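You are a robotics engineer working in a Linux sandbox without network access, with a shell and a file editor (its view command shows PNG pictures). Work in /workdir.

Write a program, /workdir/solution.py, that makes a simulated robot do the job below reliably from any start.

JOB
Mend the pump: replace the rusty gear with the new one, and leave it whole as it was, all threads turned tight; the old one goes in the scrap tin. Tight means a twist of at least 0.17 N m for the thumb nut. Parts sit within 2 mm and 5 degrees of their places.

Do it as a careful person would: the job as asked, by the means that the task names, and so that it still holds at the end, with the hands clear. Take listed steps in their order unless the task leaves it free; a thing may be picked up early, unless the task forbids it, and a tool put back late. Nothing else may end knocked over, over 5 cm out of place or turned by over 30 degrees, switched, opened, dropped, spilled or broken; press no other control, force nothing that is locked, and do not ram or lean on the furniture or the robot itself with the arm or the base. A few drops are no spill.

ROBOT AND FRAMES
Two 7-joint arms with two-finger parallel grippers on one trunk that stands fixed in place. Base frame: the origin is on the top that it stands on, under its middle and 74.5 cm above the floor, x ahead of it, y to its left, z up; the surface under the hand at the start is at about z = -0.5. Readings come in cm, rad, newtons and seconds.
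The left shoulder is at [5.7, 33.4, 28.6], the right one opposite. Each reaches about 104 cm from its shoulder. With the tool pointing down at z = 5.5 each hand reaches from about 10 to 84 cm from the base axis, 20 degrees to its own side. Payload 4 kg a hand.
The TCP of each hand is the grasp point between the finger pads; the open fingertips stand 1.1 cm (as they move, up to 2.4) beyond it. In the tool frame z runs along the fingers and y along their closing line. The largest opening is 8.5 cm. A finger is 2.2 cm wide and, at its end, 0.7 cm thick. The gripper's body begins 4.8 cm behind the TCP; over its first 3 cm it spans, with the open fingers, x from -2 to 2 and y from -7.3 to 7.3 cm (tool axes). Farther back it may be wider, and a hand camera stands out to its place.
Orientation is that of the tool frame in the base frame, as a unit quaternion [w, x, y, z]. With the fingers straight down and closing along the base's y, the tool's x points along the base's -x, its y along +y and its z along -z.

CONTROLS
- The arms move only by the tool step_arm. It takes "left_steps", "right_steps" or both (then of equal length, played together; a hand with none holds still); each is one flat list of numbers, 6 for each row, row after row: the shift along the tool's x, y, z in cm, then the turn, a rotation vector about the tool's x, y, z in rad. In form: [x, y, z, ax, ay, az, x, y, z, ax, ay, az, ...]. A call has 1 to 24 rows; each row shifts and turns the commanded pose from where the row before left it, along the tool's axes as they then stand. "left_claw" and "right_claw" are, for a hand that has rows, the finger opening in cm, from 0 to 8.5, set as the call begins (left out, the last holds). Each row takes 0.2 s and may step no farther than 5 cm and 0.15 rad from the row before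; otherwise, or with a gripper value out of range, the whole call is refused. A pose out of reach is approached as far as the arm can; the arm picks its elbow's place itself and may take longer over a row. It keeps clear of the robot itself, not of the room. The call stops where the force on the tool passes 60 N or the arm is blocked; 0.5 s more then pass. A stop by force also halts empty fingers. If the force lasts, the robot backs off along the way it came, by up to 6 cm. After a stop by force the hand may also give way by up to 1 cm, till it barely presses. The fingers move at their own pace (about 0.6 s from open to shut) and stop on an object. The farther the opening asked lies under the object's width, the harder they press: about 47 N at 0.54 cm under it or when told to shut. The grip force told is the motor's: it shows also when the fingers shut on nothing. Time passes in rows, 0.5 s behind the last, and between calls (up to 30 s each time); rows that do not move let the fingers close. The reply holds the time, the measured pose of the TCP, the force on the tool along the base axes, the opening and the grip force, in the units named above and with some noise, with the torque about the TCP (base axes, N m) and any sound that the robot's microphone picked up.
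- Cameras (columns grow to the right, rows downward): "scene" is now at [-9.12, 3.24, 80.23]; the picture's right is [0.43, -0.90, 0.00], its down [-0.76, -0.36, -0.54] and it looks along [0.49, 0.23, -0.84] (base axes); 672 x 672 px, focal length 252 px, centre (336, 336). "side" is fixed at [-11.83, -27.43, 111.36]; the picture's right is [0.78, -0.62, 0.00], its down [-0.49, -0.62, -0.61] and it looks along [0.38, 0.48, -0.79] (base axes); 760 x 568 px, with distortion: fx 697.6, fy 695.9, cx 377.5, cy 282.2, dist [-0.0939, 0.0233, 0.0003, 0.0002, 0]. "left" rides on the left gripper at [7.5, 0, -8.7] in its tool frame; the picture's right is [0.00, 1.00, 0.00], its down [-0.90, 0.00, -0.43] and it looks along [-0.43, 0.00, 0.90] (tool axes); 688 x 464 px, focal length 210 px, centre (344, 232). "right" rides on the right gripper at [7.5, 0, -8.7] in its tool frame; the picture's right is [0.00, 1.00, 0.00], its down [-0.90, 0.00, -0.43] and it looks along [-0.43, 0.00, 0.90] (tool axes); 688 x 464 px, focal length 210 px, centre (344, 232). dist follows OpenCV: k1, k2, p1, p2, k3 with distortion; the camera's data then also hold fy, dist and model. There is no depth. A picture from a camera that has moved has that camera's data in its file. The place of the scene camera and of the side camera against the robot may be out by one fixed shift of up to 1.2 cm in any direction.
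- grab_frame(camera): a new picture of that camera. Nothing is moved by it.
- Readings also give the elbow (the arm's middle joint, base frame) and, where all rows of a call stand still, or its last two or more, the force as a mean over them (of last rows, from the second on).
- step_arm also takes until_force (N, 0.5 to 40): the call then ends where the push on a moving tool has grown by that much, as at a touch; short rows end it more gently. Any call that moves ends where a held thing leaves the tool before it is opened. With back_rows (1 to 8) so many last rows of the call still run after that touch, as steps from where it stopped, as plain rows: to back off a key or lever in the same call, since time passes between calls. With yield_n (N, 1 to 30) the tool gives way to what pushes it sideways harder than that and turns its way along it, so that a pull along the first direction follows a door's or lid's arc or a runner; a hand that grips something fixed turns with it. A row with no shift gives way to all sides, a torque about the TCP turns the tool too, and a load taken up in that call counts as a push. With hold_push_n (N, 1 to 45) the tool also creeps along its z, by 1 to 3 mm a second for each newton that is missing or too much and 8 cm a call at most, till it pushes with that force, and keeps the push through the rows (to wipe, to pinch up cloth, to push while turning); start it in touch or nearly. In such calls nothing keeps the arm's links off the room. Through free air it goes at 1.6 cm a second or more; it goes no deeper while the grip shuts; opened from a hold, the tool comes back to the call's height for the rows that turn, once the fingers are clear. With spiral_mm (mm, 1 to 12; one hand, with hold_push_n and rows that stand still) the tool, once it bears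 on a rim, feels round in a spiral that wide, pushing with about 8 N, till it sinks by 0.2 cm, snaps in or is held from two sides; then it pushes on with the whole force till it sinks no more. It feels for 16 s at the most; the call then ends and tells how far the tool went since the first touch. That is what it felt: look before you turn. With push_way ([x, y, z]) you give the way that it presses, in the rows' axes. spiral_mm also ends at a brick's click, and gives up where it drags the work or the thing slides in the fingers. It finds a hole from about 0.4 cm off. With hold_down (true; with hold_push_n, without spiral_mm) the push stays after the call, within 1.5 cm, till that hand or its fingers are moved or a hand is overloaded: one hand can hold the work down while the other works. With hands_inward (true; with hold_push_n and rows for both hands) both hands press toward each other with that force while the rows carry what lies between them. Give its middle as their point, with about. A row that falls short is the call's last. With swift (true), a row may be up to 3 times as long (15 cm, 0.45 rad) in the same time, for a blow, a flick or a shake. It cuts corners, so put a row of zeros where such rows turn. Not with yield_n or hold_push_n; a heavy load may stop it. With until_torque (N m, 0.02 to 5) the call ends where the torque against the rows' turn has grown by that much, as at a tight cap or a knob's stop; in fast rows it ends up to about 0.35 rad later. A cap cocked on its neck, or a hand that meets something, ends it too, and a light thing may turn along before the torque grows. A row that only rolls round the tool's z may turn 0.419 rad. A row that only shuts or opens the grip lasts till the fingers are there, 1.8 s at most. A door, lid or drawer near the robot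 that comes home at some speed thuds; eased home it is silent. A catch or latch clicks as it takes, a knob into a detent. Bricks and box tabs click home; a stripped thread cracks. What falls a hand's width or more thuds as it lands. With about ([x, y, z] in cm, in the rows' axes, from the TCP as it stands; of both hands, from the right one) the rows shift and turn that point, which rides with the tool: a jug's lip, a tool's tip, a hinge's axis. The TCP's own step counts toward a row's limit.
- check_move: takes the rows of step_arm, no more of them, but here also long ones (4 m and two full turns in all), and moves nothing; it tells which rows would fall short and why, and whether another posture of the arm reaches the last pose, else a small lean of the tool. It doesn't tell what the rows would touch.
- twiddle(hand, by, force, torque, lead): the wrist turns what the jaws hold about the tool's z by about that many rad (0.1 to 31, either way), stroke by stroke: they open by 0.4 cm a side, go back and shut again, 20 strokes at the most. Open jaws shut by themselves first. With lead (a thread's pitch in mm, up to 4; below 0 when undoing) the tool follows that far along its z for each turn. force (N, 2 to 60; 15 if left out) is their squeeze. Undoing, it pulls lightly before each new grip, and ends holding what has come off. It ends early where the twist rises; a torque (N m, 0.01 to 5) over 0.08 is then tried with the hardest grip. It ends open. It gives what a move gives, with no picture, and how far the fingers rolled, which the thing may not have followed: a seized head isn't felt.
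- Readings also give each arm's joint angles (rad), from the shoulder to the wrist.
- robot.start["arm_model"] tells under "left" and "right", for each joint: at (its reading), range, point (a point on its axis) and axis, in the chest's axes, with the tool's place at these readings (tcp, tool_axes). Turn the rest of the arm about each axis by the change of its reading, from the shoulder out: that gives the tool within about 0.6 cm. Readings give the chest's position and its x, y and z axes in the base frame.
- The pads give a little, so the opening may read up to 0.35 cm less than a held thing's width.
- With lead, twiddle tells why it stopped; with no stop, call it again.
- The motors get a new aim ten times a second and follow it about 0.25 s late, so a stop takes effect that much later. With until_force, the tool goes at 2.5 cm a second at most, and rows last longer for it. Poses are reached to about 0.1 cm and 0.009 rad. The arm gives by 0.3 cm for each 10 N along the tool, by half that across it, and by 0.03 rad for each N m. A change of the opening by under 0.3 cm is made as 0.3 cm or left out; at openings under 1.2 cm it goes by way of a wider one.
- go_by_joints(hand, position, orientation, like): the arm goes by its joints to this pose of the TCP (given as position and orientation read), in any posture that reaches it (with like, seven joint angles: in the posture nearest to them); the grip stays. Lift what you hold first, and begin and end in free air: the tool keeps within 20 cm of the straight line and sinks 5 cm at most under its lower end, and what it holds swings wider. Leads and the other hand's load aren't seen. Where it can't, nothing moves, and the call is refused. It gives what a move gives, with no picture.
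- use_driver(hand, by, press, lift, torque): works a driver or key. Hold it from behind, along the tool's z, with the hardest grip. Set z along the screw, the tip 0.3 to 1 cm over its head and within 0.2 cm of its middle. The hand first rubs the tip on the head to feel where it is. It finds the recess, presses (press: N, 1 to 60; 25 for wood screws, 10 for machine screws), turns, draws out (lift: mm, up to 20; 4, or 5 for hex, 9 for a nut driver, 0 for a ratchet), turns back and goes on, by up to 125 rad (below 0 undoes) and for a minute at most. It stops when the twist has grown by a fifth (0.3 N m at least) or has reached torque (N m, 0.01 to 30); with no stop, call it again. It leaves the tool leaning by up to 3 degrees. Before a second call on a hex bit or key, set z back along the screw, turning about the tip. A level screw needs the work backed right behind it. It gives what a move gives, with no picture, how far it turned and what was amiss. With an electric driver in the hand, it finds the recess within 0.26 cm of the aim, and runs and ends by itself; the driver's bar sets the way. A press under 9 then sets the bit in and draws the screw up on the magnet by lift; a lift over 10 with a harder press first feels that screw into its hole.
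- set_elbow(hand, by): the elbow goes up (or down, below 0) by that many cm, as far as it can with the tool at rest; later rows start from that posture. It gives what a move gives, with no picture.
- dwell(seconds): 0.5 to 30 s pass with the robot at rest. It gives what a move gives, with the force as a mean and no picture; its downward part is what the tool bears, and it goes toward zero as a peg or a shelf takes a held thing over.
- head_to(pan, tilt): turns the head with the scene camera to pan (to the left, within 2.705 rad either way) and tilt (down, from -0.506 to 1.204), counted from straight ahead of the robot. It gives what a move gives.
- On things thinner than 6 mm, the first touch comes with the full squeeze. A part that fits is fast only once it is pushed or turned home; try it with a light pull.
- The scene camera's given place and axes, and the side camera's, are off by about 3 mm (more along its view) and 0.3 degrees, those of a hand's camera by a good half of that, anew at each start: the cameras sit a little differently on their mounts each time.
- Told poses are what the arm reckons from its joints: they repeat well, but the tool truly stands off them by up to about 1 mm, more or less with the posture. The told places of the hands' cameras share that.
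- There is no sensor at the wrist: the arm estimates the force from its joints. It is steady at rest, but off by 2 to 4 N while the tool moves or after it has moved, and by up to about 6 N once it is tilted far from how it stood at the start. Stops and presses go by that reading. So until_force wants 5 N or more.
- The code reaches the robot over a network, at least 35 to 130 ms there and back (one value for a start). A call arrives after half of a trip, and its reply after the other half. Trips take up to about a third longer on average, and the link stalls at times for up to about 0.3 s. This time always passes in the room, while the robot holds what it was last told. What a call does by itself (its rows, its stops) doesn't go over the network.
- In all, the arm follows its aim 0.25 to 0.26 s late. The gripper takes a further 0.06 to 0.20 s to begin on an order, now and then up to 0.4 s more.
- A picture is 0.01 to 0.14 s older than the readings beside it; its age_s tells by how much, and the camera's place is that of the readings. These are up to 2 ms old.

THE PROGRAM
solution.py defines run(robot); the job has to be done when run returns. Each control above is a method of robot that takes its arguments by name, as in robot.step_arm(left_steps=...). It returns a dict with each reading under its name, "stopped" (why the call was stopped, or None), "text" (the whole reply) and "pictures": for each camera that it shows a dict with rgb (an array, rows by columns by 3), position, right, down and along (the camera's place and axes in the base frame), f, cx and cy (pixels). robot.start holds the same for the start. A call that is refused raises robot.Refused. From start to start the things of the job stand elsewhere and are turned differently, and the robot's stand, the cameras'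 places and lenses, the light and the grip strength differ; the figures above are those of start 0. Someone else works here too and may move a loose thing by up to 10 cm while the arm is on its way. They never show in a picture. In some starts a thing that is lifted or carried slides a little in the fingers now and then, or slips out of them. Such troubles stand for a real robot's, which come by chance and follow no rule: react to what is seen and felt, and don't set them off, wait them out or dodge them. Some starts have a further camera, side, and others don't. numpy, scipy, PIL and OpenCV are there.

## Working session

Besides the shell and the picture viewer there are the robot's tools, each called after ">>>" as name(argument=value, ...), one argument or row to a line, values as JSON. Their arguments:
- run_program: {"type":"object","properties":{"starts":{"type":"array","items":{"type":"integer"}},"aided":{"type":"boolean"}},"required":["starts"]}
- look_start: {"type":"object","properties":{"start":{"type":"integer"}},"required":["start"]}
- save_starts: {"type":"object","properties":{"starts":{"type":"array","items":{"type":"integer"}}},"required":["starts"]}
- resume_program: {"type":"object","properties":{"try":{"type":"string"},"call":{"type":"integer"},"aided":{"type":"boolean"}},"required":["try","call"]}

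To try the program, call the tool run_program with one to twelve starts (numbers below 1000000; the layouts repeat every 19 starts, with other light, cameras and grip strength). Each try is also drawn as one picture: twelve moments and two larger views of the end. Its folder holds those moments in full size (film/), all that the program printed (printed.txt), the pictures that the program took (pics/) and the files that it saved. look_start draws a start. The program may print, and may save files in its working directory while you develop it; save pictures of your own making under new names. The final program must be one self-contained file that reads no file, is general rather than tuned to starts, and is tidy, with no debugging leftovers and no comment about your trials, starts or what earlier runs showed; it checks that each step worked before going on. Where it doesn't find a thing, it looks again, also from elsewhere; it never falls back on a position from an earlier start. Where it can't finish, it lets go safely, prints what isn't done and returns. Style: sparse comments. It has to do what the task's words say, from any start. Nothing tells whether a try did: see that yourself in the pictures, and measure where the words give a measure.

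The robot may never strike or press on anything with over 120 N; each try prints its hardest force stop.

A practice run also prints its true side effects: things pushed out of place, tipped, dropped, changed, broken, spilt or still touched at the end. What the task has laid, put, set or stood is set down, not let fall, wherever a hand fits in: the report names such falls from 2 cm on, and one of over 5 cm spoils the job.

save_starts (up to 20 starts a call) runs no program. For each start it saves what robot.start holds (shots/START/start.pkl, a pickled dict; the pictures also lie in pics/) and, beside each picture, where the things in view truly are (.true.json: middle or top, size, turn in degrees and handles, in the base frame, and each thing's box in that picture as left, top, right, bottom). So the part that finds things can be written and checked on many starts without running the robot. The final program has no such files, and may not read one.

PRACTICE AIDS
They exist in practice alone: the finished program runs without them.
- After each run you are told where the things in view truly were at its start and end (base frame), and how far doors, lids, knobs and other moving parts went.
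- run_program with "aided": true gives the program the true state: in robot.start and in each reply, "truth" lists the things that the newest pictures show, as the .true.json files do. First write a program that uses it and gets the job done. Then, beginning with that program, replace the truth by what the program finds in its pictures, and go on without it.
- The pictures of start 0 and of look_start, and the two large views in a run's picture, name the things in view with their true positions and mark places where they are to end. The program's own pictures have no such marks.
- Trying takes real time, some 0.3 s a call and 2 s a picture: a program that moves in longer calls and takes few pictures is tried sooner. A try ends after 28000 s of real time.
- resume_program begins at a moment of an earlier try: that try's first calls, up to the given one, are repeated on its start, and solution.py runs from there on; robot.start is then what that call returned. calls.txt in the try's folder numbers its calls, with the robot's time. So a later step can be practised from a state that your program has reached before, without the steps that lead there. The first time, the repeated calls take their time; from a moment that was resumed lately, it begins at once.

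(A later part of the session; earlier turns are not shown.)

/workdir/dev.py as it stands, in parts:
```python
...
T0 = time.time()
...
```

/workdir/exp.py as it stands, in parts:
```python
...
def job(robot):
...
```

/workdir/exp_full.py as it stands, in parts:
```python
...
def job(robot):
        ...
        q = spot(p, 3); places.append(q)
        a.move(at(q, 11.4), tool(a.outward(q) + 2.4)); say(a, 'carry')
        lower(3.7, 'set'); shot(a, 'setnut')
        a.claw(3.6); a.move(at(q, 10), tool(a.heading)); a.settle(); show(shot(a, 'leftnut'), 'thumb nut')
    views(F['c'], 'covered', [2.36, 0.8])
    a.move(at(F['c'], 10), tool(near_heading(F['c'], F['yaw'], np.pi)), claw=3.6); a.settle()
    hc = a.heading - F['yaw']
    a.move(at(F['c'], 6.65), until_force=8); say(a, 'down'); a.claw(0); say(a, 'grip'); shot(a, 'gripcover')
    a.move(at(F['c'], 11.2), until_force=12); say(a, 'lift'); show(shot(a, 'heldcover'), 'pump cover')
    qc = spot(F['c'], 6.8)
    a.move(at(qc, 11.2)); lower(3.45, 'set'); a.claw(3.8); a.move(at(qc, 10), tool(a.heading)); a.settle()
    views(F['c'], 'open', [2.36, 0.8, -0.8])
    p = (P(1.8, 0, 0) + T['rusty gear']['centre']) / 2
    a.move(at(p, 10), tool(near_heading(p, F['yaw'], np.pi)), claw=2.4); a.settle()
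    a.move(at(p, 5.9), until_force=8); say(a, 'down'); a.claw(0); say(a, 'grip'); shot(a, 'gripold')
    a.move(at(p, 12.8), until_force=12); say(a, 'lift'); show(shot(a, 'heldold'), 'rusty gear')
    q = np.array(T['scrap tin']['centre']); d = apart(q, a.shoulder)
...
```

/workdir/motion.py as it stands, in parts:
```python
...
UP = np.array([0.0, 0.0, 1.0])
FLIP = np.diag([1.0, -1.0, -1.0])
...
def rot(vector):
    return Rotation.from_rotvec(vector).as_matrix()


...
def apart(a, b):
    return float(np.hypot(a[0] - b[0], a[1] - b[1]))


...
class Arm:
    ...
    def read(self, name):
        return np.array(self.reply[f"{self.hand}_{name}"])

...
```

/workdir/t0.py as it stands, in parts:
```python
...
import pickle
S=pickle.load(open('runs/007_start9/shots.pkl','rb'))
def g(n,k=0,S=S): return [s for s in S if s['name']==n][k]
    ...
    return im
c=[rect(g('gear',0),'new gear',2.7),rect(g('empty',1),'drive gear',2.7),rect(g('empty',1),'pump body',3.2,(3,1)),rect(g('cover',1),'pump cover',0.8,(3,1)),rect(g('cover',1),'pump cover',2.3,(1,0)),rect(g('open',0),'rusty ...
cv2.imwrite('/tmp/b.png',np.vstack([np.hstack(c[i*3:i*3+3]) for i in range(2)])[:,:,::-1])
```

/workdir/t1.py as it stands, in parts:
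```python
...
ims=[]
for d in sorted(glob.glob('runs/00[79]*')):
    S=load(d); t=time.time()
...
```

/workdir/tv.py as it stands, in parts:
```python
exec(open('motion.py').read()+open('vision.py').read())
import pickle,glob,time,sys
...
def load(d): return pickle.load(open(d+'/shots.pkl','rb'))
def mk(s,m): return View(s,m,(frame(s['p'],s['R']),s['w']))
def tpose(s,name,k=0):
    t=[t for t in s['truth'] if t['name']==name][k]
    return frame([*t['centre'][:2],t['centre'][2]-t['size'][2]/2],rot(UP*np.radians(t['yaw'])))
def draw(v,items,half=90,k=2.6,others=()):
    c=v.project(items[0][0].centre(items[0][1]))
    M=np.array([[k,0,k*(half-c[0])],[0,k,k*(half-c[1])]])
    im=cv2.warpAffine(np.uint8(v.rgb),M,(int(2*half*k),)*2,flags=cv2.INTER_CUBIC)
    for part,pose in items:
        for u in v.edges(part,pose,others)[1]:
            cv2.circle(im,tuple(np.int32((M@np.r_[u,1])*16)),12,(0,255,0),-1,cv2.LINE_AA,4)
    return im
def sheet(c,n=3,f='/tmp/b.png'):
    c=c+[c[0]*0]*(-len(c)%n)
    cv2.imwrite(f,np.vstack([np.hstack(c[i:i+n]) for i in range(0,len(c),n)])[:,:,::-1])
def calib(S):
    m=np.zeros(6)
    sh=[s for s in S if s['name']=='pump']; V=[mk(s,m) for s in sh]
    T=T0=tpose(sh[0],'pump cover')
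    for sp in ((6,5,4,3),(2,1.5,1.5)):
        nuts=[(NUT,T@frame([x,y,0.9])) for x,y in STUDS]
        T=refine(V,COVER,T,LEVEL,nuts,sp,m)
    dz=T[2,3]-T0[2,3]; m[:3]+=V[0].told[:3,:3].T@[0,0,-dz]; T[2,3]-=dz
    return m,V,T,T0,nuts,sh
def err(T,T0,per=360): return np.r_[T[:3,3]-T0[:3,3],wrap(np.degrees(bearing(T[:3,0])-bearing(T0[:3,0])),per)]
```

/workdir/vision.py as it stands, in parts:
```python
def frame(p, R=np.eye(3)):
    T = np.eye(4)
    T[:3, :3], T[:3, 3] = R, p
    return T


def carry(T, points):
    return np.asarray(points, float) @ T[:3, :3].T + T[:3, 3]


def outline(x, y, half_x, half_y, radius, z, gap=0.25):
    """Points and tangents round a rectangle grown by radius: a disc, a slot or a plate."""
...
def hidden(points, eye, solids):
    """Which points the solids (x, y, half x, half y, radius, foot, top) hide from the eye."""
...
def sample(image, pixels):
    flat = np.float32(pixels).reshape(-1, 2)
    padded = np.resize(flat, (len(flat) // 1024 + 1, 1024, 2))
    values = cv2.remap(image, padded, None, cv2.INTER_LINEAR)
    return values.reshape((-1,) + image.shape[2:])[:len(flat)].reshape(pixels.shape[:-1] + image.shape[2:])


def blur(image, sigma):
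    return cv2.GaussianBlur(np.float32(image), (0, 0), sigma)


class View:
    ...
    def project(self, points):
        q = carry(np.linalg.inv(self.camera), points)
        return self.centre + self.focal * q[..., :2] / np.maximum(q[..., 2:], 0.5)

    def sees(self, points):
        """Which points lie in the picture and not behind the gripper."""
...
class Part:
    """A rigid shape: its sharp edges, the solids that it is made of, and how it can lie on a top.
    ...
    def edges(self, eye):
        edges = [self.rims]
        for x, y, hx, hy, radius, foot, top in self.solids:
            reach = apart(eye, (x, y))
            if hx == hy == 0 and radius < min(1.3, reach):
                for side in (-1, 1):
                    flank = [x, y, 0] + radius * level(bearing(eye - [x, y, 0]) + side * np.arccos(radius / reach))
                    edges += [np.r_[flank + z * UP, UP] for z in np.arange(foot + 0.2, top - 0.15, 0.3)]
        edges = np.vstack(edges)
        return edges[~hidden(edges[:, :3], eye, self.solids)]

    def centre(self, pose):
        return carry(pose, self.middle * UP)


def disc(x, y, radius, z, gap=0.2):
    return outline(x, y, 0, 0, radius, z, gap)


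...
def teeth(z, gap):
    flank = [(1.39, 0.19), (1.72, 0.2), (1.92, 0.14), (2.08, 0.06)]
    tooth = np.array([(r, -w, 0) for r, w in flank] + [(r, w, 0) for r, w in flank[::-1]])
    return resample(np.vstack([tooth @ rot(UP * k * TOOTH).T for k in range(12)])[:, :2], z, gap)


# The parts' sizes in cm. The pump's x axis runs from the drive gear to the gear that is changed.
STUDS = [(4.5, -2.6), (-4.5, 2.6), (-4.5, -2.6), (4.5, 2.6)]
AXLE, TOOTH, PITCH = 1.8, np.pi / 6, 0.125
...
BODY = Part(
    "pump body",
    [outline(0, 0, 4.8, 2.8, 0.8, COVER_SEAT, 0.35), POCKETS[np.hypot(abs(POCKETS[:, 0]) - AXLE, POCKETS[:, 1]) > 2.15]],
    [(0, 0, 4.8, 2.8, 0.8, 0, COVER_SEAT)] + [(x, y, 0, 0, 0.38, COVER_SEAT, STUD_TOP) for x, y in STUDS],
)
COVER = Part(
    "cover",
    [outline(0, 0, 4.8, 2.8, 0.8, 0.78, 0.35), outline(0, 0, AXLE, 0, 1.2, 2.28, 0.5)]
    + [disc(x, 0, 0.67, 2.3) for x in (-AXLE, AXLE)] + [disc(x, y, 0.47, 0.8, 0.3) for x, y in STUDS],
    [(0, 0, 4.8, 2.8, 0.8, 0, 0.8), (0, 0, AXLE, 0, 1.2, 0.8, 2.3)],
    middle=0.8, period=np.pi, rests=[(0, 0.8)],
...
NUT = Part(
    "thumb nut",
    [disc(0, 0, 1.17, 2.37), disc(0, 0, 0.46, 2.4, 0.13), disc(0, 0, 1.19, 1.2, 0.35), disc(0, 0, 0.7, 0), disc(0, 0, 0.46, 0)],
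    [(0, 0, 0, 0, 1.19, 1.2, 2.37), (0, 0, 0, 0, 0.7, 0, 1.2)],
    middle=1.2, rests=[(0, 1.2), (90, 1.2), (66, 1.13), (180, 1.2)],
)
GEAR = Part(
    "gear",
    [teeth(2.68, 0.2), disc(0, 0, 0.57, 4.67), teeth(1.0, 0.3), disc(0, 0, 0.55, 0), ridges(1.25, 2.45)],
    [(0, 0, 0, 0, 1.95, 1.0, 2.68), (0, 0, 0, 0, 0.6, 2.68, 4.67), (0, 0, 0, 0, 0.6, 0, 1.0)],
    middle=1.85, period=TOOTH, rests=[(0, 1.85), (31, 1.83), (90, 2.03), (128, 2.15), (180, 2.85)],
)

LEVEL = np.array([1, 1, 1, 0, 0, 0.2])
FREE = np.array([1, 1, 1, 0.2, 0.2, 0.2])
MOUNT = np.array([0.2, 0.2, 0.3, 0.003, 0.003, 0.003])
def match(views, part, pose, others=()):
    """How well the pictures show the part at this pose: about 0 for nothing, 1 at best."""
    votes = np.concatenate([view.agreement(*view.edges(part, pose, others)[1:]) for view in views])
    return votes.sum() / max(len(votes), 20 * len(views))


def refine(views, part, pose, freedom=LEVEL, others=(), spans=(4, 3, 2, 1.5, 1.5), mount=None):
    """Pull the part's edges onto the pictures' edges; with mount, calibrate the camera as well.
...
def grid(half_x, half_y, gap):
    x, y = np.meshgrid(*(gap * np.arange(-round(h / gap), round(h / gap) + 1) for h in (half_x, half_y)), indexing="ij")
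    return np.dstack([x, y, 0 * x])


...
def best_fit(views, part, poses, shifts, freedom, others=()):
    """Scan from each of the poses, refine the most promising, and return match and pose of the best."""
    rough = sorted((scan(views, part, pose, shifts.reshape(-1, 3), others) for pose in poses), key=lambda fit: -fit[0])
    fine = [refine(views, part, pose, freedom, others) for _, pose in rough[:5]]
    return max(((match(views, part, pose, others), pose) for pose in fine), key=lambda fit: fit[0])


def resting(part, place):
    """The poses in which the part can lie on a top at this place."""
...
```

View /tmp/a.png

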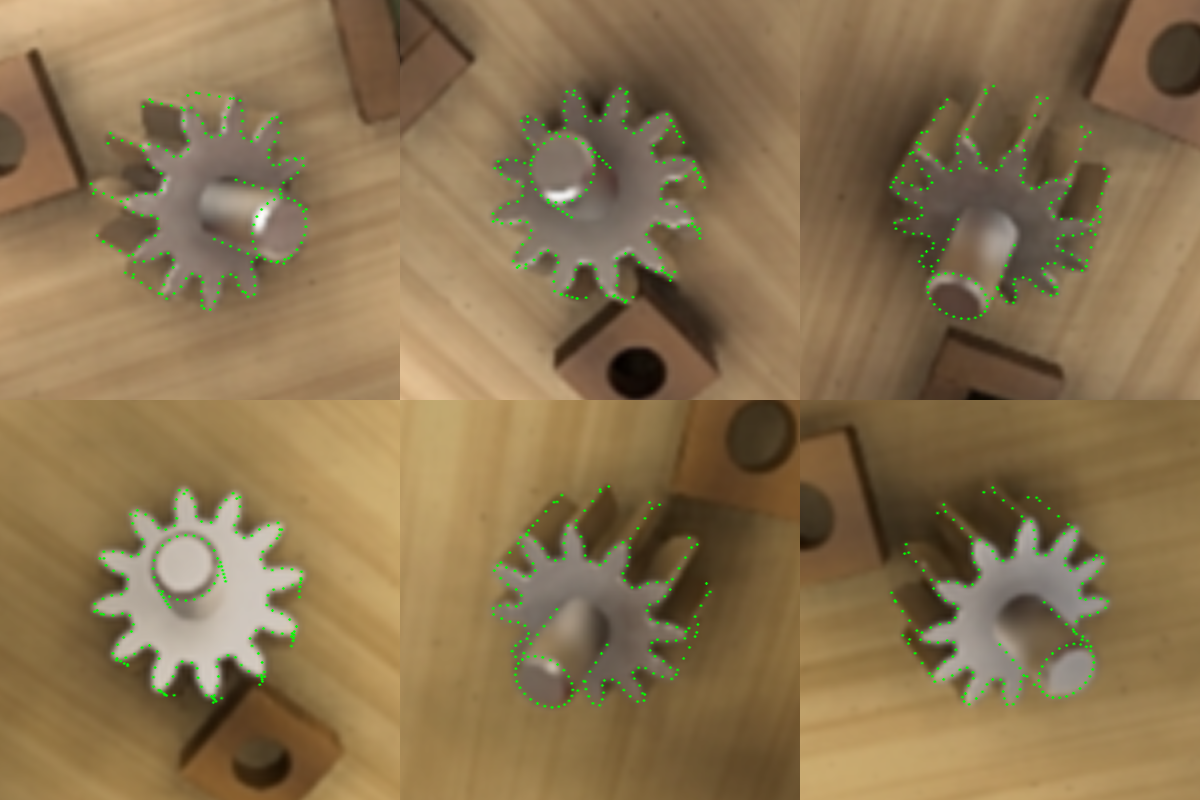

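```bash
cd /workdir && python - <<'E'
s=open('vision.py').read()
s=s.replace('''        return edges[~hidden(edges[:, :3], eye, self.solids)]''','''        rays = edges[:, :3] - eye
        edges = edges[np.abs((rays * edges[:, 3:]).sum(1)) < 0.85 * np.linalg.norm(rays, axis=1)]
        return edges[~hidden(edges[:, :3], eye, self.solids)]''')
s=s.replace('''
LEVEL = np.array''','''SUNK_GEAR = Part("gear", [teeth(2.68, 0.2), disc(0, 0, 0.57, 4.67)], [(0, 0, 0, 0, 0.6, 2.68, 4.67)], 1.85, TOOTH)
DRIVE_GEAR = Part("drive gear", [teeth(2.68, 0.2)], [(0, 0, 0, 0, 0.6, 2.68, 6.2)], 1.85, TOOTH)

LEVEL = np.array''')
open('vision.py','w').write(s)
E
cat > t3.py <<'E'
exec(open('tv.py').read())
rng=np.random.default_rng(0); ims=[]
def tl(P): return round(np.degrees(np.arccos(P[2,2])),1)
for d in ('runs/007_start9','runs/007_start13'):
    S=load(d); m,V,T,T0,nuts,sh=calib(S); floor=T[2,3]-3.2
    for name in ('open','empty','mended'):
        g=[s for s in S if s['name']==name]; G=[mk(s,m) for s in g]
        B=T@frame(-3.2*UP); dr=[(DRIVE_GEAR,B@frame([-1.8,0,.5]))]
        B=refine(G,BODY,B,LEVEL,dr)
        sc,D=best_fit(G,DRIVE_GEAR,[B@frame([-1.8,0,.5],rot(UP*a)) for a in np.arange(6)*TOOTH/6],np.zeros(3),[.03,.03,0,0,0,.2])
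        sc2,E=best_fit(G,SUNK_GEAR,[B@frame([1.8,0,.5],rot(UP*a)) for a in np.arange(6)*TOOTH/6],np.zeros(3),[.03,.03,1,0,0,.2])
        print(name,'body',round(match(G,BODY,B,dr),2),err(B,tpose(g[0],'pump body')),'drive',round(sc,2),err(D,tpose(g[0],'drive gear'),30),'other',round(sc2,2),err(E,tpose(g[0],'rusty gear' if name=='open' else 'new gear'),30))
        if d[-1]=='9': ims.append(draw(G[0],[(BODY,B),(DRIVE_GEAR,D),(SUNK_GEAR,E)],100,2.4))
    g=[s for s in S if s['name']=='cover']; G=[mk(s,m) for s in g]; C=tpose(g[0],'pump cover')
    sc,P=best_fit(G,COVER,resting(COVER,np.r_[C[:2,3]+.5,floor]),grid(2,2,.2),FREE); print('cover',sc,err(P,C,180),tl(P))
    g=[s for s in S if s['name']=='nut']
    for i in range(0,len(g),2):
        G=[mk(s,m) for s in g[i:i+2]]; tr=min([t for t in g[i]['truth'] if t['name']=='thumb nut'],key=lambda t:apart(t['centre'],g[i]['p']+3*g[i]['R'][:,0]))
        sc,P=best_fit(G,NUT,resting(NUT,np.r_[tr['centre'][:2]+rng.uniform(-1,1,2),floor]),grid(2,2,.2),FREE); print('nut',round(sc,2),NUT.centre(P)-tr['centre'],tl(P),tr['tilt'])
for d in sorted(glob.glob('runs/00[79]*')):
    S=load(d); m,V,T,T0,nuts,sh=calib(S)
    for s in S:
        part,name,z={'heldnut':(NUT,'thumb nut',3.6),'heldcover':(COVER,'pump cover',3.45),'heldnew':(GEAR,'new gear',5.4)}.get(s['name'],(0,0,0))
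        if not part or s['w']<1: continue
        H=frame(s['p'],s['R']); v=mk(s,m)
        c=[t for t in s['truth'] if t['name']==name]
        if not c: continue
        tr=min(c,key=lambda t:np.linalg.norm(t['centre']-s['p']))
        P0=H@frame(z*UP,FLIP)
        sc,P=best_fit([v],part,[P0@frame(0*UP,rot(UP*a)) for a in (part.spins if part is GEAR else [0])],np.zeros(3),FREE*.3)
        L=np.linalg.inv(H)@P
        print(d[14:],name,round(sc,2),len(v.edges(part,P)[0]),carry(L,tr['size'][2]/2*UP).round(2),carry(np.linalg.inv(H),tr['centre']).round(2),np.degrees(L[:2,2]).round(1),tr['tilt'])
        if (d[14:],name) not in globals().setdefault('seen',[]) and d[14:] in ('9','13','25','20','23'): seen.append((d[14:],name)); ims.append(draw(v,[(part,P)],*((100,2.4) if part is COVER else (50,4.8))))
sheet(ims,4,'/tmp/a.png')
E
python t3.py
```

```text
open body 0.88 [-0.052 -0.076 -0.045  0.396] drive 0.62 [ 0.006 -0.022  0.005 -0.591] other 0.54 [-0.008 -0.056 -0.011  0.323]
empty body 0.88 [-0.059 -0.071 -0.062  0.405] drive 0.61 [ 0.003 -0.12  -0.012  0.44 ] other -0.14 [ 6.793  4.415  0.671 -8.504]
mended body 0.86 [-0.08  -0.065 -0.049  0.405] drive 0.62 [ 0.002 -0.035  0.001  0.3  ] other 0.69 [-0.092 -0.095  0.004  0.345]
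cover 0.9003121559284091 [-0.04  -0.044 -0.009  0.293] 0.3
nut 0.84 [ 0.027 -0.158  0.071] 6.3 0
nut 0.77 [ 0.068 -0.075  0.013] 2.0 0
nut 0.76 [ 0.079 -0.017  0.05 ] 2.0 0
nut 0.64 [ 0.109  0.931 -5.34 ] 61.6 0
open body 0.9 [-0.021 -0.056 -0.08   0.129] drive 0.57 [ 0.038 -0.038 -0.13  -0.147] other 0.54 [ 0.014 -0.05  -0.046 -0.159]
empty body 0.89 [-0.03  -0.059 -0.073  0.101] drive 0.56 [ 0.029 -0.042 -0.123  0.037] other -0.14 [ -3.167  18.651   0.398 -10.255]
mended body 0.85 [-0.019 -0.064 -0.073  0.182] drive 0.58 [ 0.033 -0.043 -0.123 -0.152] other 0.68 [-0.031 -0.033 -0.037  0.38 ]
cover 0.9138809872157185 [-0.055 -0.03  -0.017  0.123] 0.1
nut 0.85 [ 0.077  0.038 -0.2  ] 5.8 0
nut 0.81 [-0.086 -0.069 -0.07 ] 4.4 0
nut 0.49 [-0.03   1.169 -3.536] 63.5 11
nut 0.76 [-0.007  0.022 -0.099] 2.3 0
13 thumb nut 0.72 80 [-0.05  0.    2.74] [ 0.1  -0.01  2.61] [-2.3 -0.2] 0
13 thumb nut 0.62 82 [0.   0.01 2.72] [0.05 0.03 2.6 ] [-2.7  0.7] 0
13 thumb nut 0.68 81 [ 0.03 -0.03  2.75] [0.1  0.01 2.67] [-2.8  0.2] 0
13 thumb nut 0.6 79 [-0.02  0.04  2.63] [0.04 0.05 2.53] [-2.6 -0.7] 0
13 pump cover 0.81 160 [-0.05  0.01  2.35] [0.03 0.02 2.36] [-0.2 -0.4] 0
13 new gear 0.38 65 [ 0.09 -0.08  3.06] [0.02 0.03 3.13] [-0.2  2.2] 0
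13 pump cover 0.83 159 [ 0.01 -0.    2.36] [-0.01 -0.02  2.29] [ 0.2 -0. ] 0
13 thumb nut 0.69 80 [ 0.01 -0.    2.62] [ 0.02 -0.    2.52] [-1.9  0.7] 0
13 thumb nut 0.1 79 [ 0.04 -0.06  2.48] [-0.71  0.07  2.64] [0.9 1.2] 5
5 thumb nut 0.82 78 [-0.05 -0.01  2.75] [ 0.09 -0.01  2.61] [-1.3  0.4] 0
5 thumb nut 0.73 81 [-0.12  0.01  2.77] [ 0.02 -0.    2.58] [-1.3  0.4] 1
5 thumb nut 0.81 80 [-0.08 -0.03  2.71] [-0.   -0.08  2.48] [-1.3  0.8] 0
5 thumb nut 0.72 80 [-0.1   0.01  2.81] [0.02 0.   2.57] [-1.2  0.2] 1
5 pump cover 0.79 162 [-0.11 -0.    2.45] [-0.17  0.06  2.37] [ 0.6 -0.1] 0
9 thumb nut 0.65 83 [ 0.02 -0.    2.59] [0.13 0.08 2.48] [-2.6  0.2] 0
9 thumb nut 0.63 81 [-0.04 -0.02  2.51] [ 0.02 -0.02  2.52] [-3.  -0.1] 0
9 thumb nut 0.67 81 [-0.05 -0.02  2.56] [0.04 0.03 2.49] [-2.9 -0.1] 0
9 thumb nut 0.64 81 [-0.06 -0.02  2.53] [0.07 0.01 2.43] [-2.6 -0.2] 0
9 pump cover 0.78 160 [-0.06 -0.02  2.34] [ 0.02 -0.06  2.29] [ 0.4 -0.2] 0
9 new gear 0.38 66 [0.01 0.08 3.02] [-0.09 -0.05  3.  ] [-2.3 -1. ] 0
9 pump cover 0.79 161 [-0.01 -0.03  2.24] [ 0.01 -0.06  2.28] [ 0.2 -0.4] 0
9 thumb nut 0.65 81 [-0.07 -0.07  2.43] [-0.04  0.03  2.4 ] [-2.4  0.4] 1
20 new gear 0.36 72 [-0.05  0.09  3.16] [0.04 0.04 3.06] [0.2 1.4] 0
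20 new gear 0.31 62 [-0.1  -0.05  3.15] [-0.08  0.04  3.09] [-0.6  1.5] 1
20 new gear 0.28 75 [0.06 0.12 3.1 ] [ 0.07 -0.02  2.96] [-0.2 -0.1] 0
20 new gear 0.25 66 [-0.03 -0.02  3.23] [0.09 0.06 3.1 ] [-0.4  2.6] 0
23 new gear 0.47 64 [ 0.07 -0.01  3.  ] [-0.04  0.07  3.05] [1.1 1.2] 1
23 new gear 0.45 71 [0.04 0.18 3.08] [-0.05  0.03  3.16] [-0.5 -0.6] 1
23 new gear 0.41 64 [ 0.08 -0.07  3.01] [-0.02  0.06  3.11] [0.9 1.1] 1
23 new gear 0.45 66 [-0.02 -0.04  3.08] [-0.16  0.04  3.11] [ 0.7 -0.7] 0
25 new gear 0.39 61 [-0.07  0.06  3.09] [-0.1  -0.03  3.12] [-1.9 -0.4] 1
25 new gear 0.33 63 [0.1  0.05 3.14] [-0.04  0.02  3.39] [-1.8 -1.5] 0
25 new gear 0.45 61 [-0.01 -0.    3.14] [ 0.   -0.04  3.05] [-2.2 -0.5] 0
25 new gear 0.48 56 [-0.1   0.07  3.06] [-0.14 -0.06  3.1 ] [-2.6 -0.9] 0
27 new gear 0.45 69 [0.05 0.08 3.15] [0.09 0.03 3.11] [-0.6  1. ] 0
27 new gear 0.48 57 [-0.05  0.05  3.07] [-0.06 -0.03  3.09] [-1.9  1. ] 0
27 new gear 0.39 65 [-0.01 -0.06  3.19] [0.05 0.09 3.02] [-3.2  0.9] 0
27 new gear 0.47 64 [-0.02  0.09  3.12] [-0.01  0.08  3.08] [-1.7  1.1] 1
31 new gear 0.42 62 [-0.07  0.09  3.07] [-0.04 -0.02  3.  ] [0.2 0.6] 1
31 new gear 0.38 66 [-0.07  0.09  3.1 ] [-0.03 -0.02  3.05] [0.3 0.3] 0
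31 new gear 0.28 57 [-0.06 -0.02  3.1 ] [-0.06 -0.    2.99] [0.1 0.9] 0
31 new gear 0.42 63 [-0.14  0.12  3.08] [-0.08 -0.01  3.  ] [ 0.2 -0.1] 0
35 new gear 0.3 62 [0.04 0.02 3.  ] [0.02 0.08 2.99] [ 0.  -0.8] 1
35 new gear 0.31 65 [0.05 0.07 2.94] [0.07 0.15 3.04] [-2.4  0.6] 0
35 new gear 0.25 61 [-0.03  0.03  2.98] [-0.07  0.09  3.  ] [ 0.4 -1. ] 0
35 new gear 0.29 57 [-0.1   0.07  2.95] [-0.15  0.12  3.07] [-2.   0.4] 1
37 new gear 0.34 58 [-0.19 -0.03  3.09] [-0.05  0.04  2.97] [1. 1.] 0
37 new gear 0.33 60 [-0.15 -0.05  3.17] [-0.1   0.06  3.15] [-0.4  0.2] 1
37 new gear 0.4 63 [-0.14  0.02  3.21] [-0.03 -0.07  3.  ] [-1.5 -0.4] 1
37 new gear 0.35 59 [-0.19 -0.03  3.11] [-0.11 -0.01  3.  ] [1.1 1.4] 0
```

View /tmp/a.png

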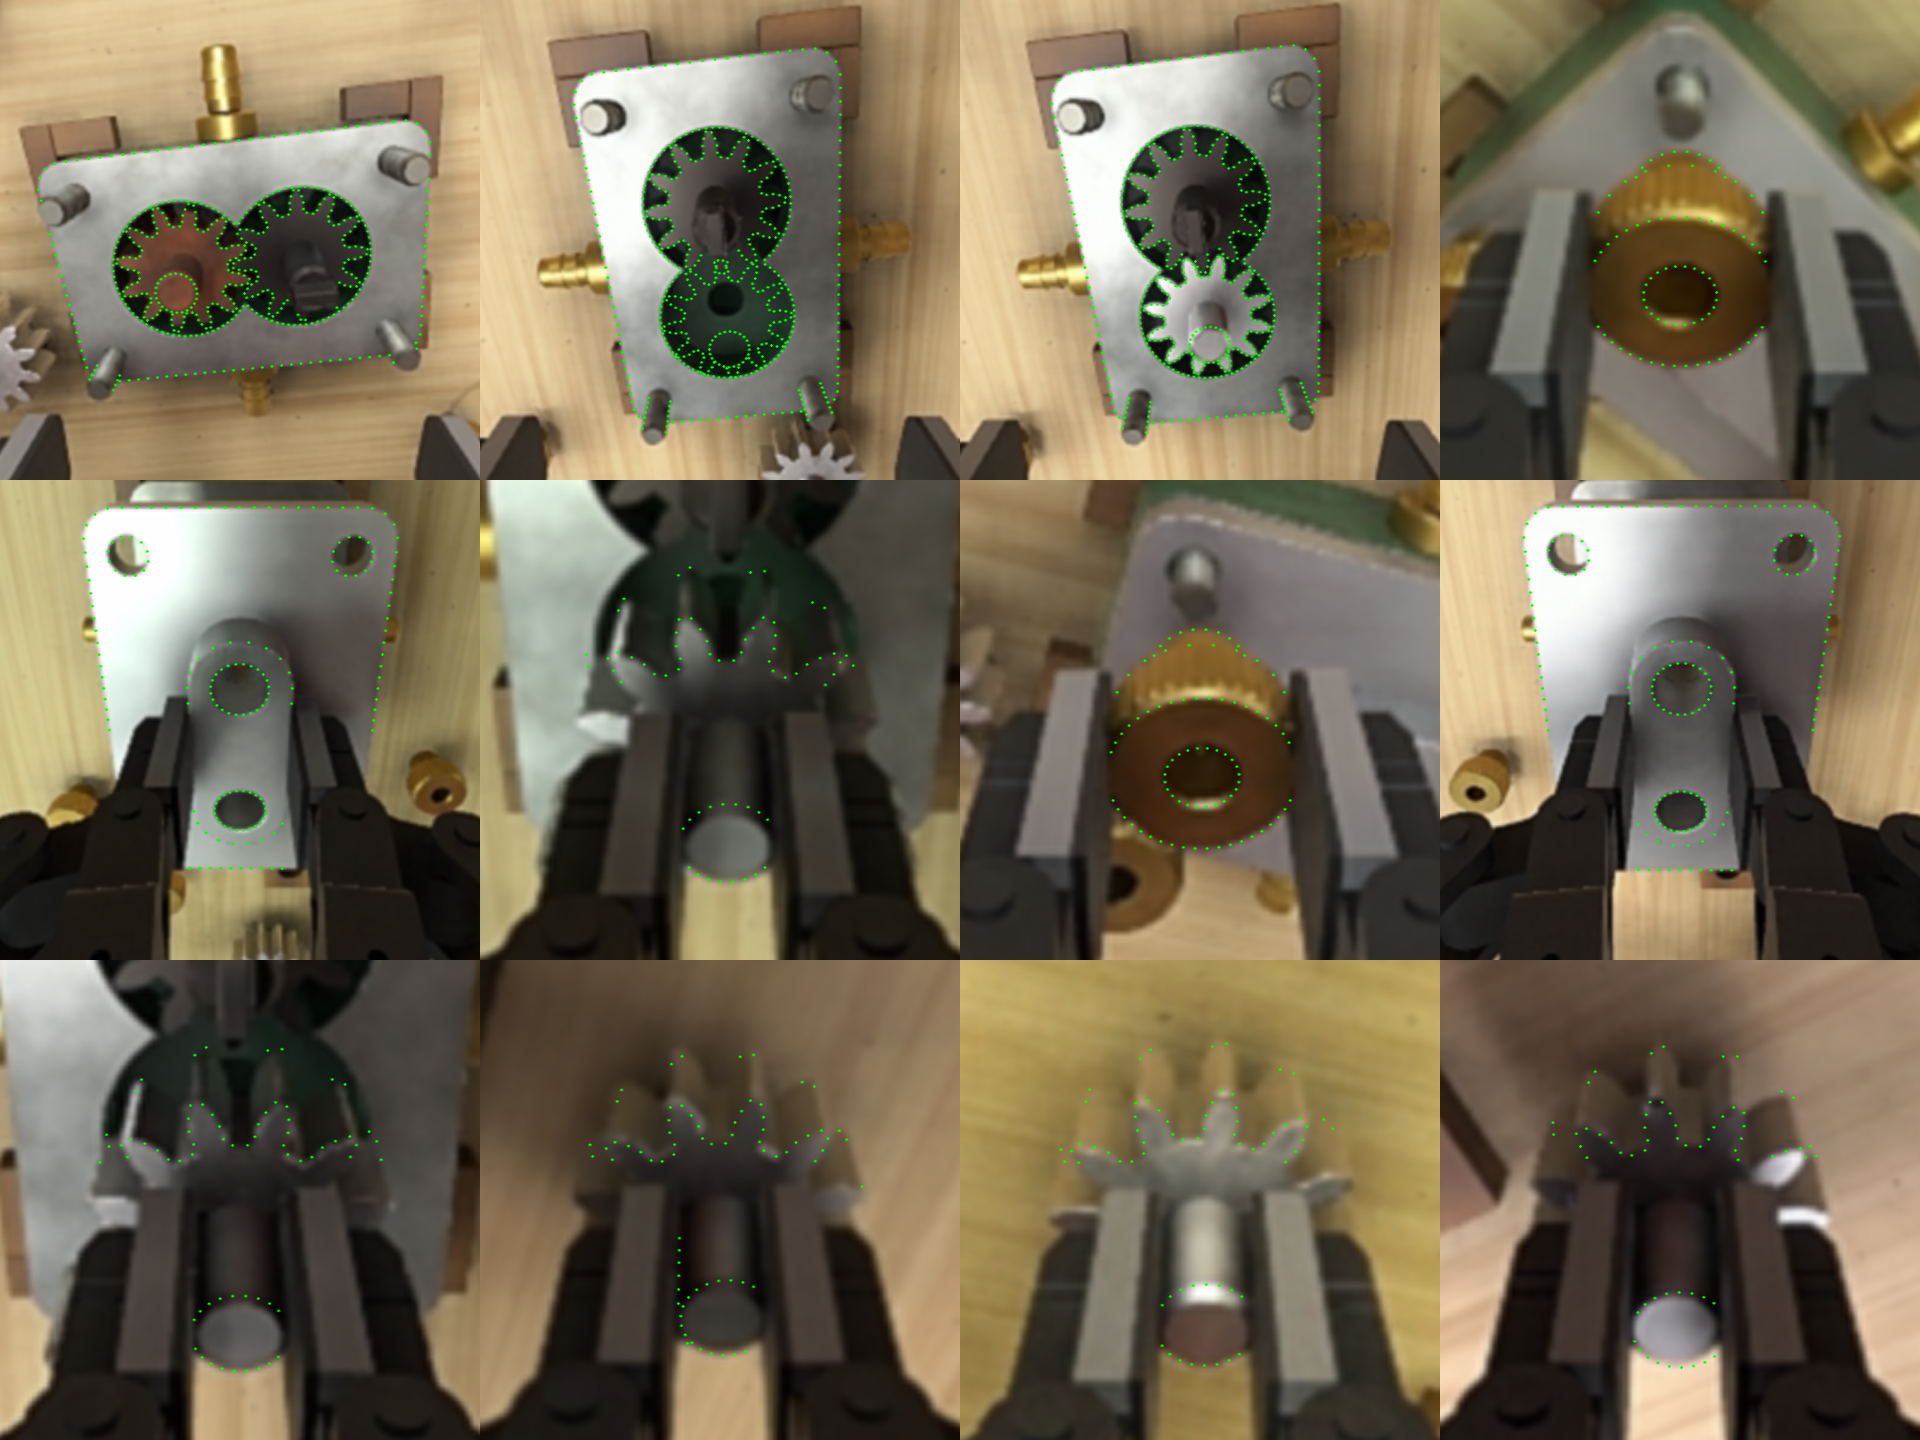

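```bash
cd /workdir && cat > t3.py <<'E'
exec(open('tv.py').read())
def hue(rgb): return np.log((rgb[...,[0,2]]+8)/(rgb[...,1:2]+8))
def likeness(h,tint):
    tint=np.array(tint); size=np.linalg.norm(h,axis=-1); along=h@tint/np.linalg.norm(tint)
    return np.clip(along/np.linalg.norm(tint),0,1)*np.clip(along/(size+1e-6),0,1)**6
TIN=Part('tin',[outline(0,0,4.8,3.8,1.2,3.0,.4)],[],1.5,np.pi,[(0,1.5)])
ims=[];tins=[]
for d in sorted(glob.glob('runs/00[79]*')):
    S=load(d); m,V,T,T0,nuts,sh=calib(S); B=T@frame(-3.2*UP)
    ring=carry(B,outline(0,0,9,9,1,0)[:,:3])
    wood=np.median(np.vstack([sample(hue(v.rgb),v.project(ring[v.sees(ring)])) for v in V]),0)
    g=grid(36,16,.2); P=carry(B,g).reshape(-1,3)
    bare=np.any([v.sees(P)&(np.linalg.norm(sample(blur(hue(v.rgb),1.5),v.project(P))-wood,axis=1)/.2+sample(blur(np.linalg.norm(v.grain,axis=2),3),v.project(P))/.5<1) for v in V],0).reshape(g.shape[:2])
    O=mk(S[0],m); P=P+2.5*UP; vis=O.sees(P)
    like=(likeness(sample(hue(O.rgb),O.project(P))-wood,(-.1,.26))*vis).reshape(g.shape[:2])
    busy=(sample(np.linalg.norm(O.grain,axis=2),O.project(P))*vis).reshape(g.shape[:2])
    sc=(blur(like,5)+.15)*blur(busy,5)
    if d[14:] in '5 9 13 23 36 25 31'.split(): ims+=[np.uint8(sample(O.rgb,O.project(P)).reshape(g.shape).transpose(1,0,2))]+[np.uint8(np.dstack([x.T]*3).clip(0,1)*255) for x in (bare*1.,like,sc*2)]
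    t0=[t for t in S[0]['truth'] if t['name']=='scrap tin']
    if t0:
        t=time.time();Q0=tpose(S[0],'scrap tin'); s,Q=best_fit([O],TIN,resting(TIN,Q0[:3,3]+[.5,.7,0]),grid(2,2,.2),[1,1,0,0,0,.2]); print(d[14:],round(s,2),err(Q,Q0,180),round(time.time()-t,1)); tins.append(draw(O,[(TIN,Q)],90.25,2))
sheet(ims,4,'/tmp/a.png'); sheet(tins[:4],4)
cv2.imwrite('/tmp/a.png',np.vstack([cv2.imread('/tmp/a.png'),cv2.imread('/tmp/b.png')]))
E
python t3.py
```

```text
13 0.89 [-0.124 -0.226 -0.     0.111] 0.1
5 0.86 [-0.112 -0.213 -0.     0.004] 0.1
9 0.91 [-0.099 -0.145 -0.     0.438] 0.1
20 0.89 [-0.152 -0.265 -0.    -0.307] 0.1
21 0.87 [-0.155 -0.055 -0.    -0.507] 0.1
22 0.88 [-0.018 -0.303 -0.    -0.342] 0.1
23 0.89 [ 0.069 -0.122 -0.    -0.481] 0.1
25 0.92 [-0.059 -0.043  0.    -0.46 ] 0.1
26 0.92 [-0.179  0.068 -0.    -0.019] 0.1
27 0.92 [-0.172  0.007 -0.    -0.619] 0.1
29 0.89 [-0.263  0.005 -0.     0.616] 0.1
31 0.91 [-0.136 -0.166 -0.    -0.463] 0.1
35 0.87 [ 0.023 -0.157 -0.    -0.183] 0.1
36 0.92 [-0.199 -0.154 -0.    -0.019] 0.1
37 0.89 [-0.304 -0.273 -0.    -0.069] 0.1
```

View /tmp/a.png

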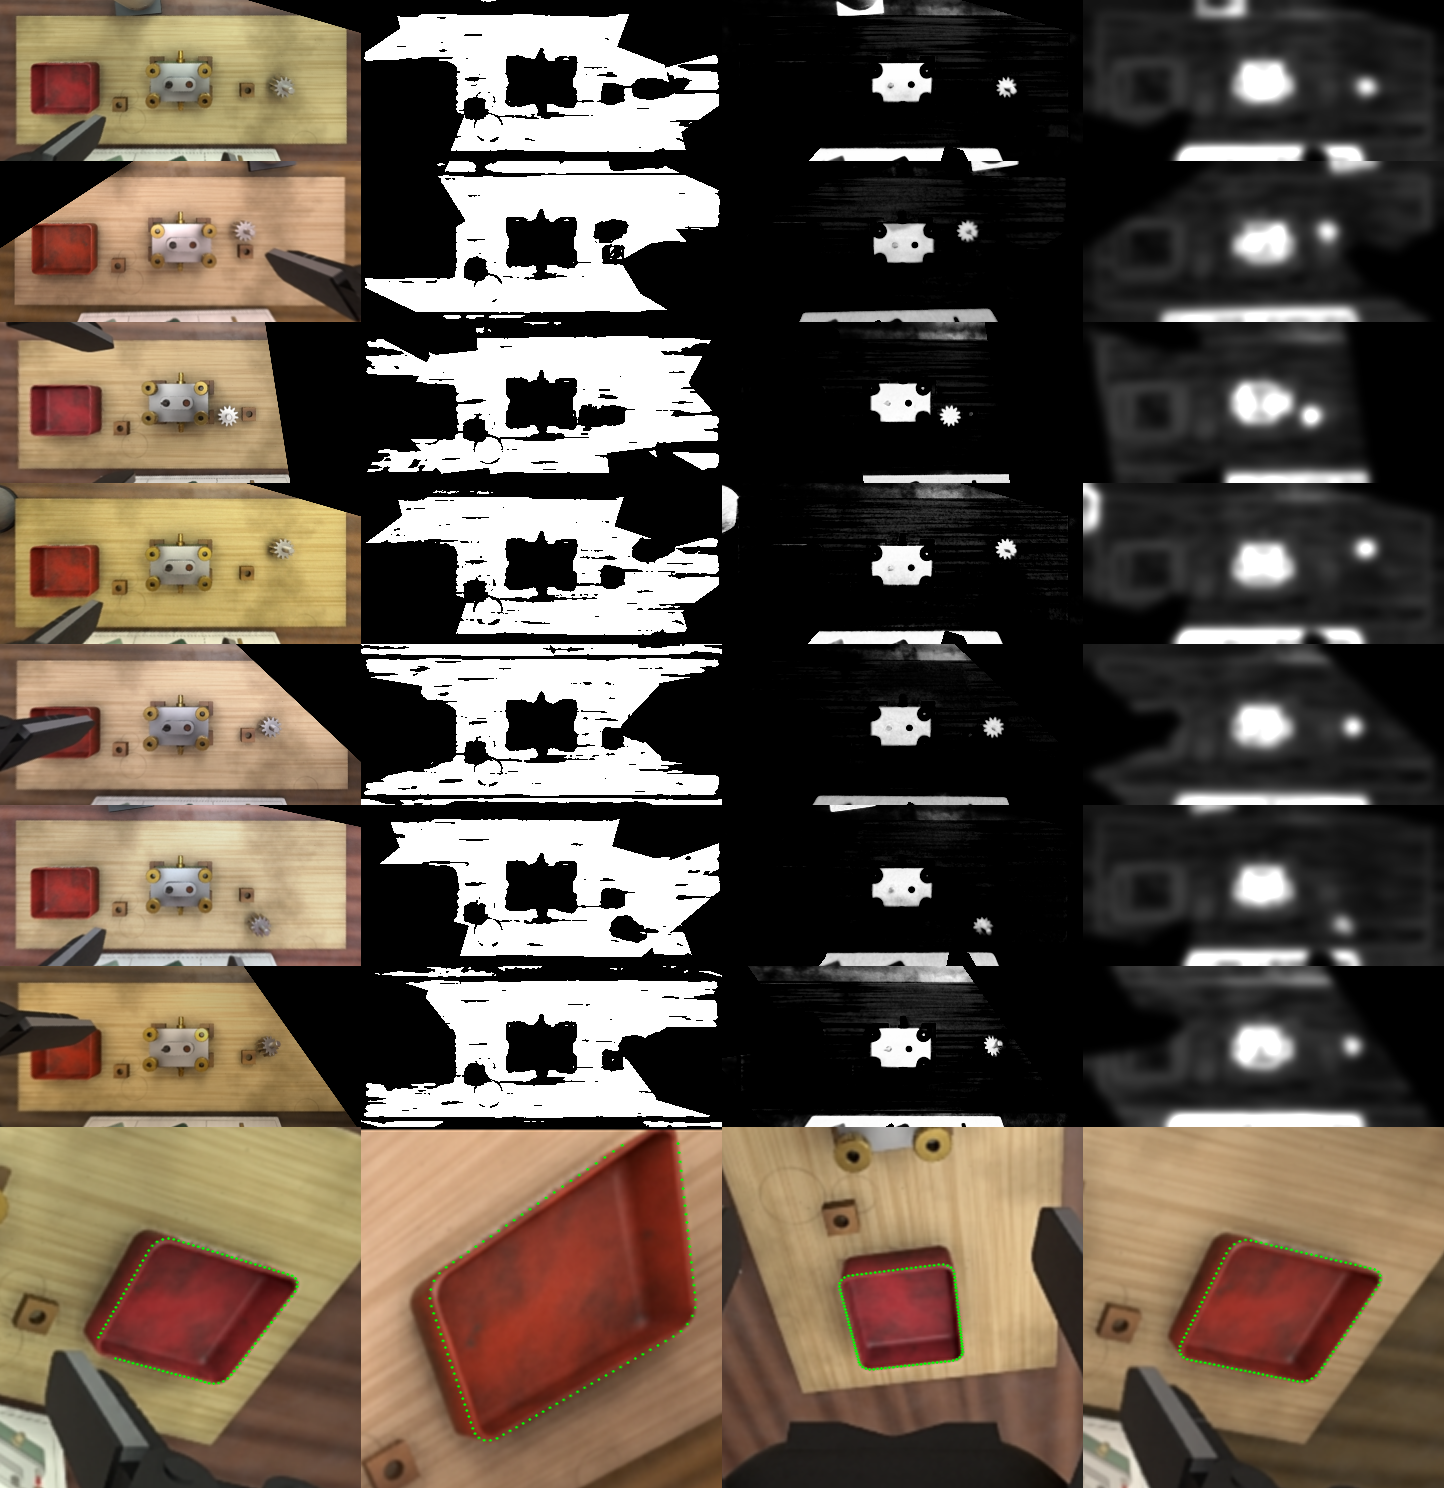

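```bash
cd /workdir && ls runs/009_start22; grep -n -B5 -A8 "left the tool" runs/009_start22/log.txt | cut -c1-330; echo; grep -n -i -B1 -A12 "grip" runs/009_start25/log.txt | cut -c1-200 | sed -n 1,24p
```

```text
calls.txt
film
film.png
log.txt
pics
printed.txt
shots.pkl
solution.py
5-ANG [-0.0, ('fast', 44.5, 15.0), ('slow', 16.0), ('open', 16.0), ('undo', -19.0), (16.9, 3.0), (17.1, 3.0), (17.3, 4.0), (44.5, 14.0), ('tw', 0.17, 7.0), ('tw', 0.3, 14.0)]
6-RAMP [[-14.0, 0.08, 0.002], [-9.0, 0.15, 0.004], [-4.0, 0.06, 0.004], [1.0, 0.14, 0.006], [6.0, 0.21, 0.002], [9.0, 0.24, 0.005], [12.0, 0.36, 0.008], [12.0, 0.22, 0.004], [12.0, 0.45, -0.001], [12.0, 0.35, 0.003]]
7-     [([45.3, 16.4, 3.7], 145.0, 0)]
8-109 grip t 152.9 z 6.72 e [ 0.05 -0.    0.02] [-0.002 -0.003 -0.003] F [-0.3, -1.4, 0.7] Tz 0.22 w 1.21 44.8 j7 -1.958 
9-     [([45.3, 16.4, 3.7], 145.0, 0)]
10:112 STOP t 154.9 z 14.44 e [0. 0. 0.] [0. 0. 0.] F [1.8, -1.3, -2.4] Tz 0.15 w 0.0 35.9 j7 -2.04 ['stopped in row 2 (right hand): the held thing left the tool; the commanded pose is now the measured one']
11-     [([41.8, 17.8, 3.7], 149.0, 0)]
12-real 317.83397126197815

7-     [([24.6, -5.8, 3.4], -111.0, 0)]
8:109 grip t 161.5 z 6.51 e [ 0.02 -0.08  0.01] [ 0.002 -0.001 -0.002] F [-1.0, -0.7, -0.3] Tz 0.09 w 1.21 33.7 j7 -2.269 
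9-     [([24.6, -5.8, 3.4], -111.0, 0)]
10-     [([24.6, -5.8, 3.9], -111.0, 1)]
11-     [([24.5, -5.7, 3.4], -111.0, 0)]
12:121 grip t 173.2 z 6.5 e [-0.01 -0.01  0.  ] [-0.001  0.003  0.   ] F [-0.1, -1.2, -0.4] Tz -0.09 w 1.21 34.0 j7 -2.272 
13-     [([24.6, -5.7, 3.4], -111.0, 1)]
14-     [([24.6, -5.8, 3.6], -113.0, 0)]
15-     [([24.6, -5.8, 3.4], -113.0, 0)]
16:133 grip t 184.5 z 6.52 e [-0.    0.01  0.02] [-0.002  0.001  0.   ] F [0.1, -1.5, 0.7] Tz -0.1 w 1.17 34.1 j7 -2.26 
17-     [([24.6, -5.8, 3.4], -113.0, 1)]
18-     [([24.6, -5.8, 3.9], -113.0, 0)]
19-     [([24.6, -5.7, 3.4], -113.0, 0)]
20:145 grip t 196.1 z 6.51 e [ 0.04 -0.02  0.01] [ 0.005 -0.003 -0.003] F [-0.1, -1.4, 0.5] Tz 0.16 w 1.17 33.5 j7 -2.244 
21-     [([24.6, -5.7, 3.4], -113.0, 0)]
22-     [([24.6, -5.7, 3.9], -113.0, 0)]
23-     [([24.5, -5.8, 3.4], -113.0, 0)]
24-real 374.8800857067108
```

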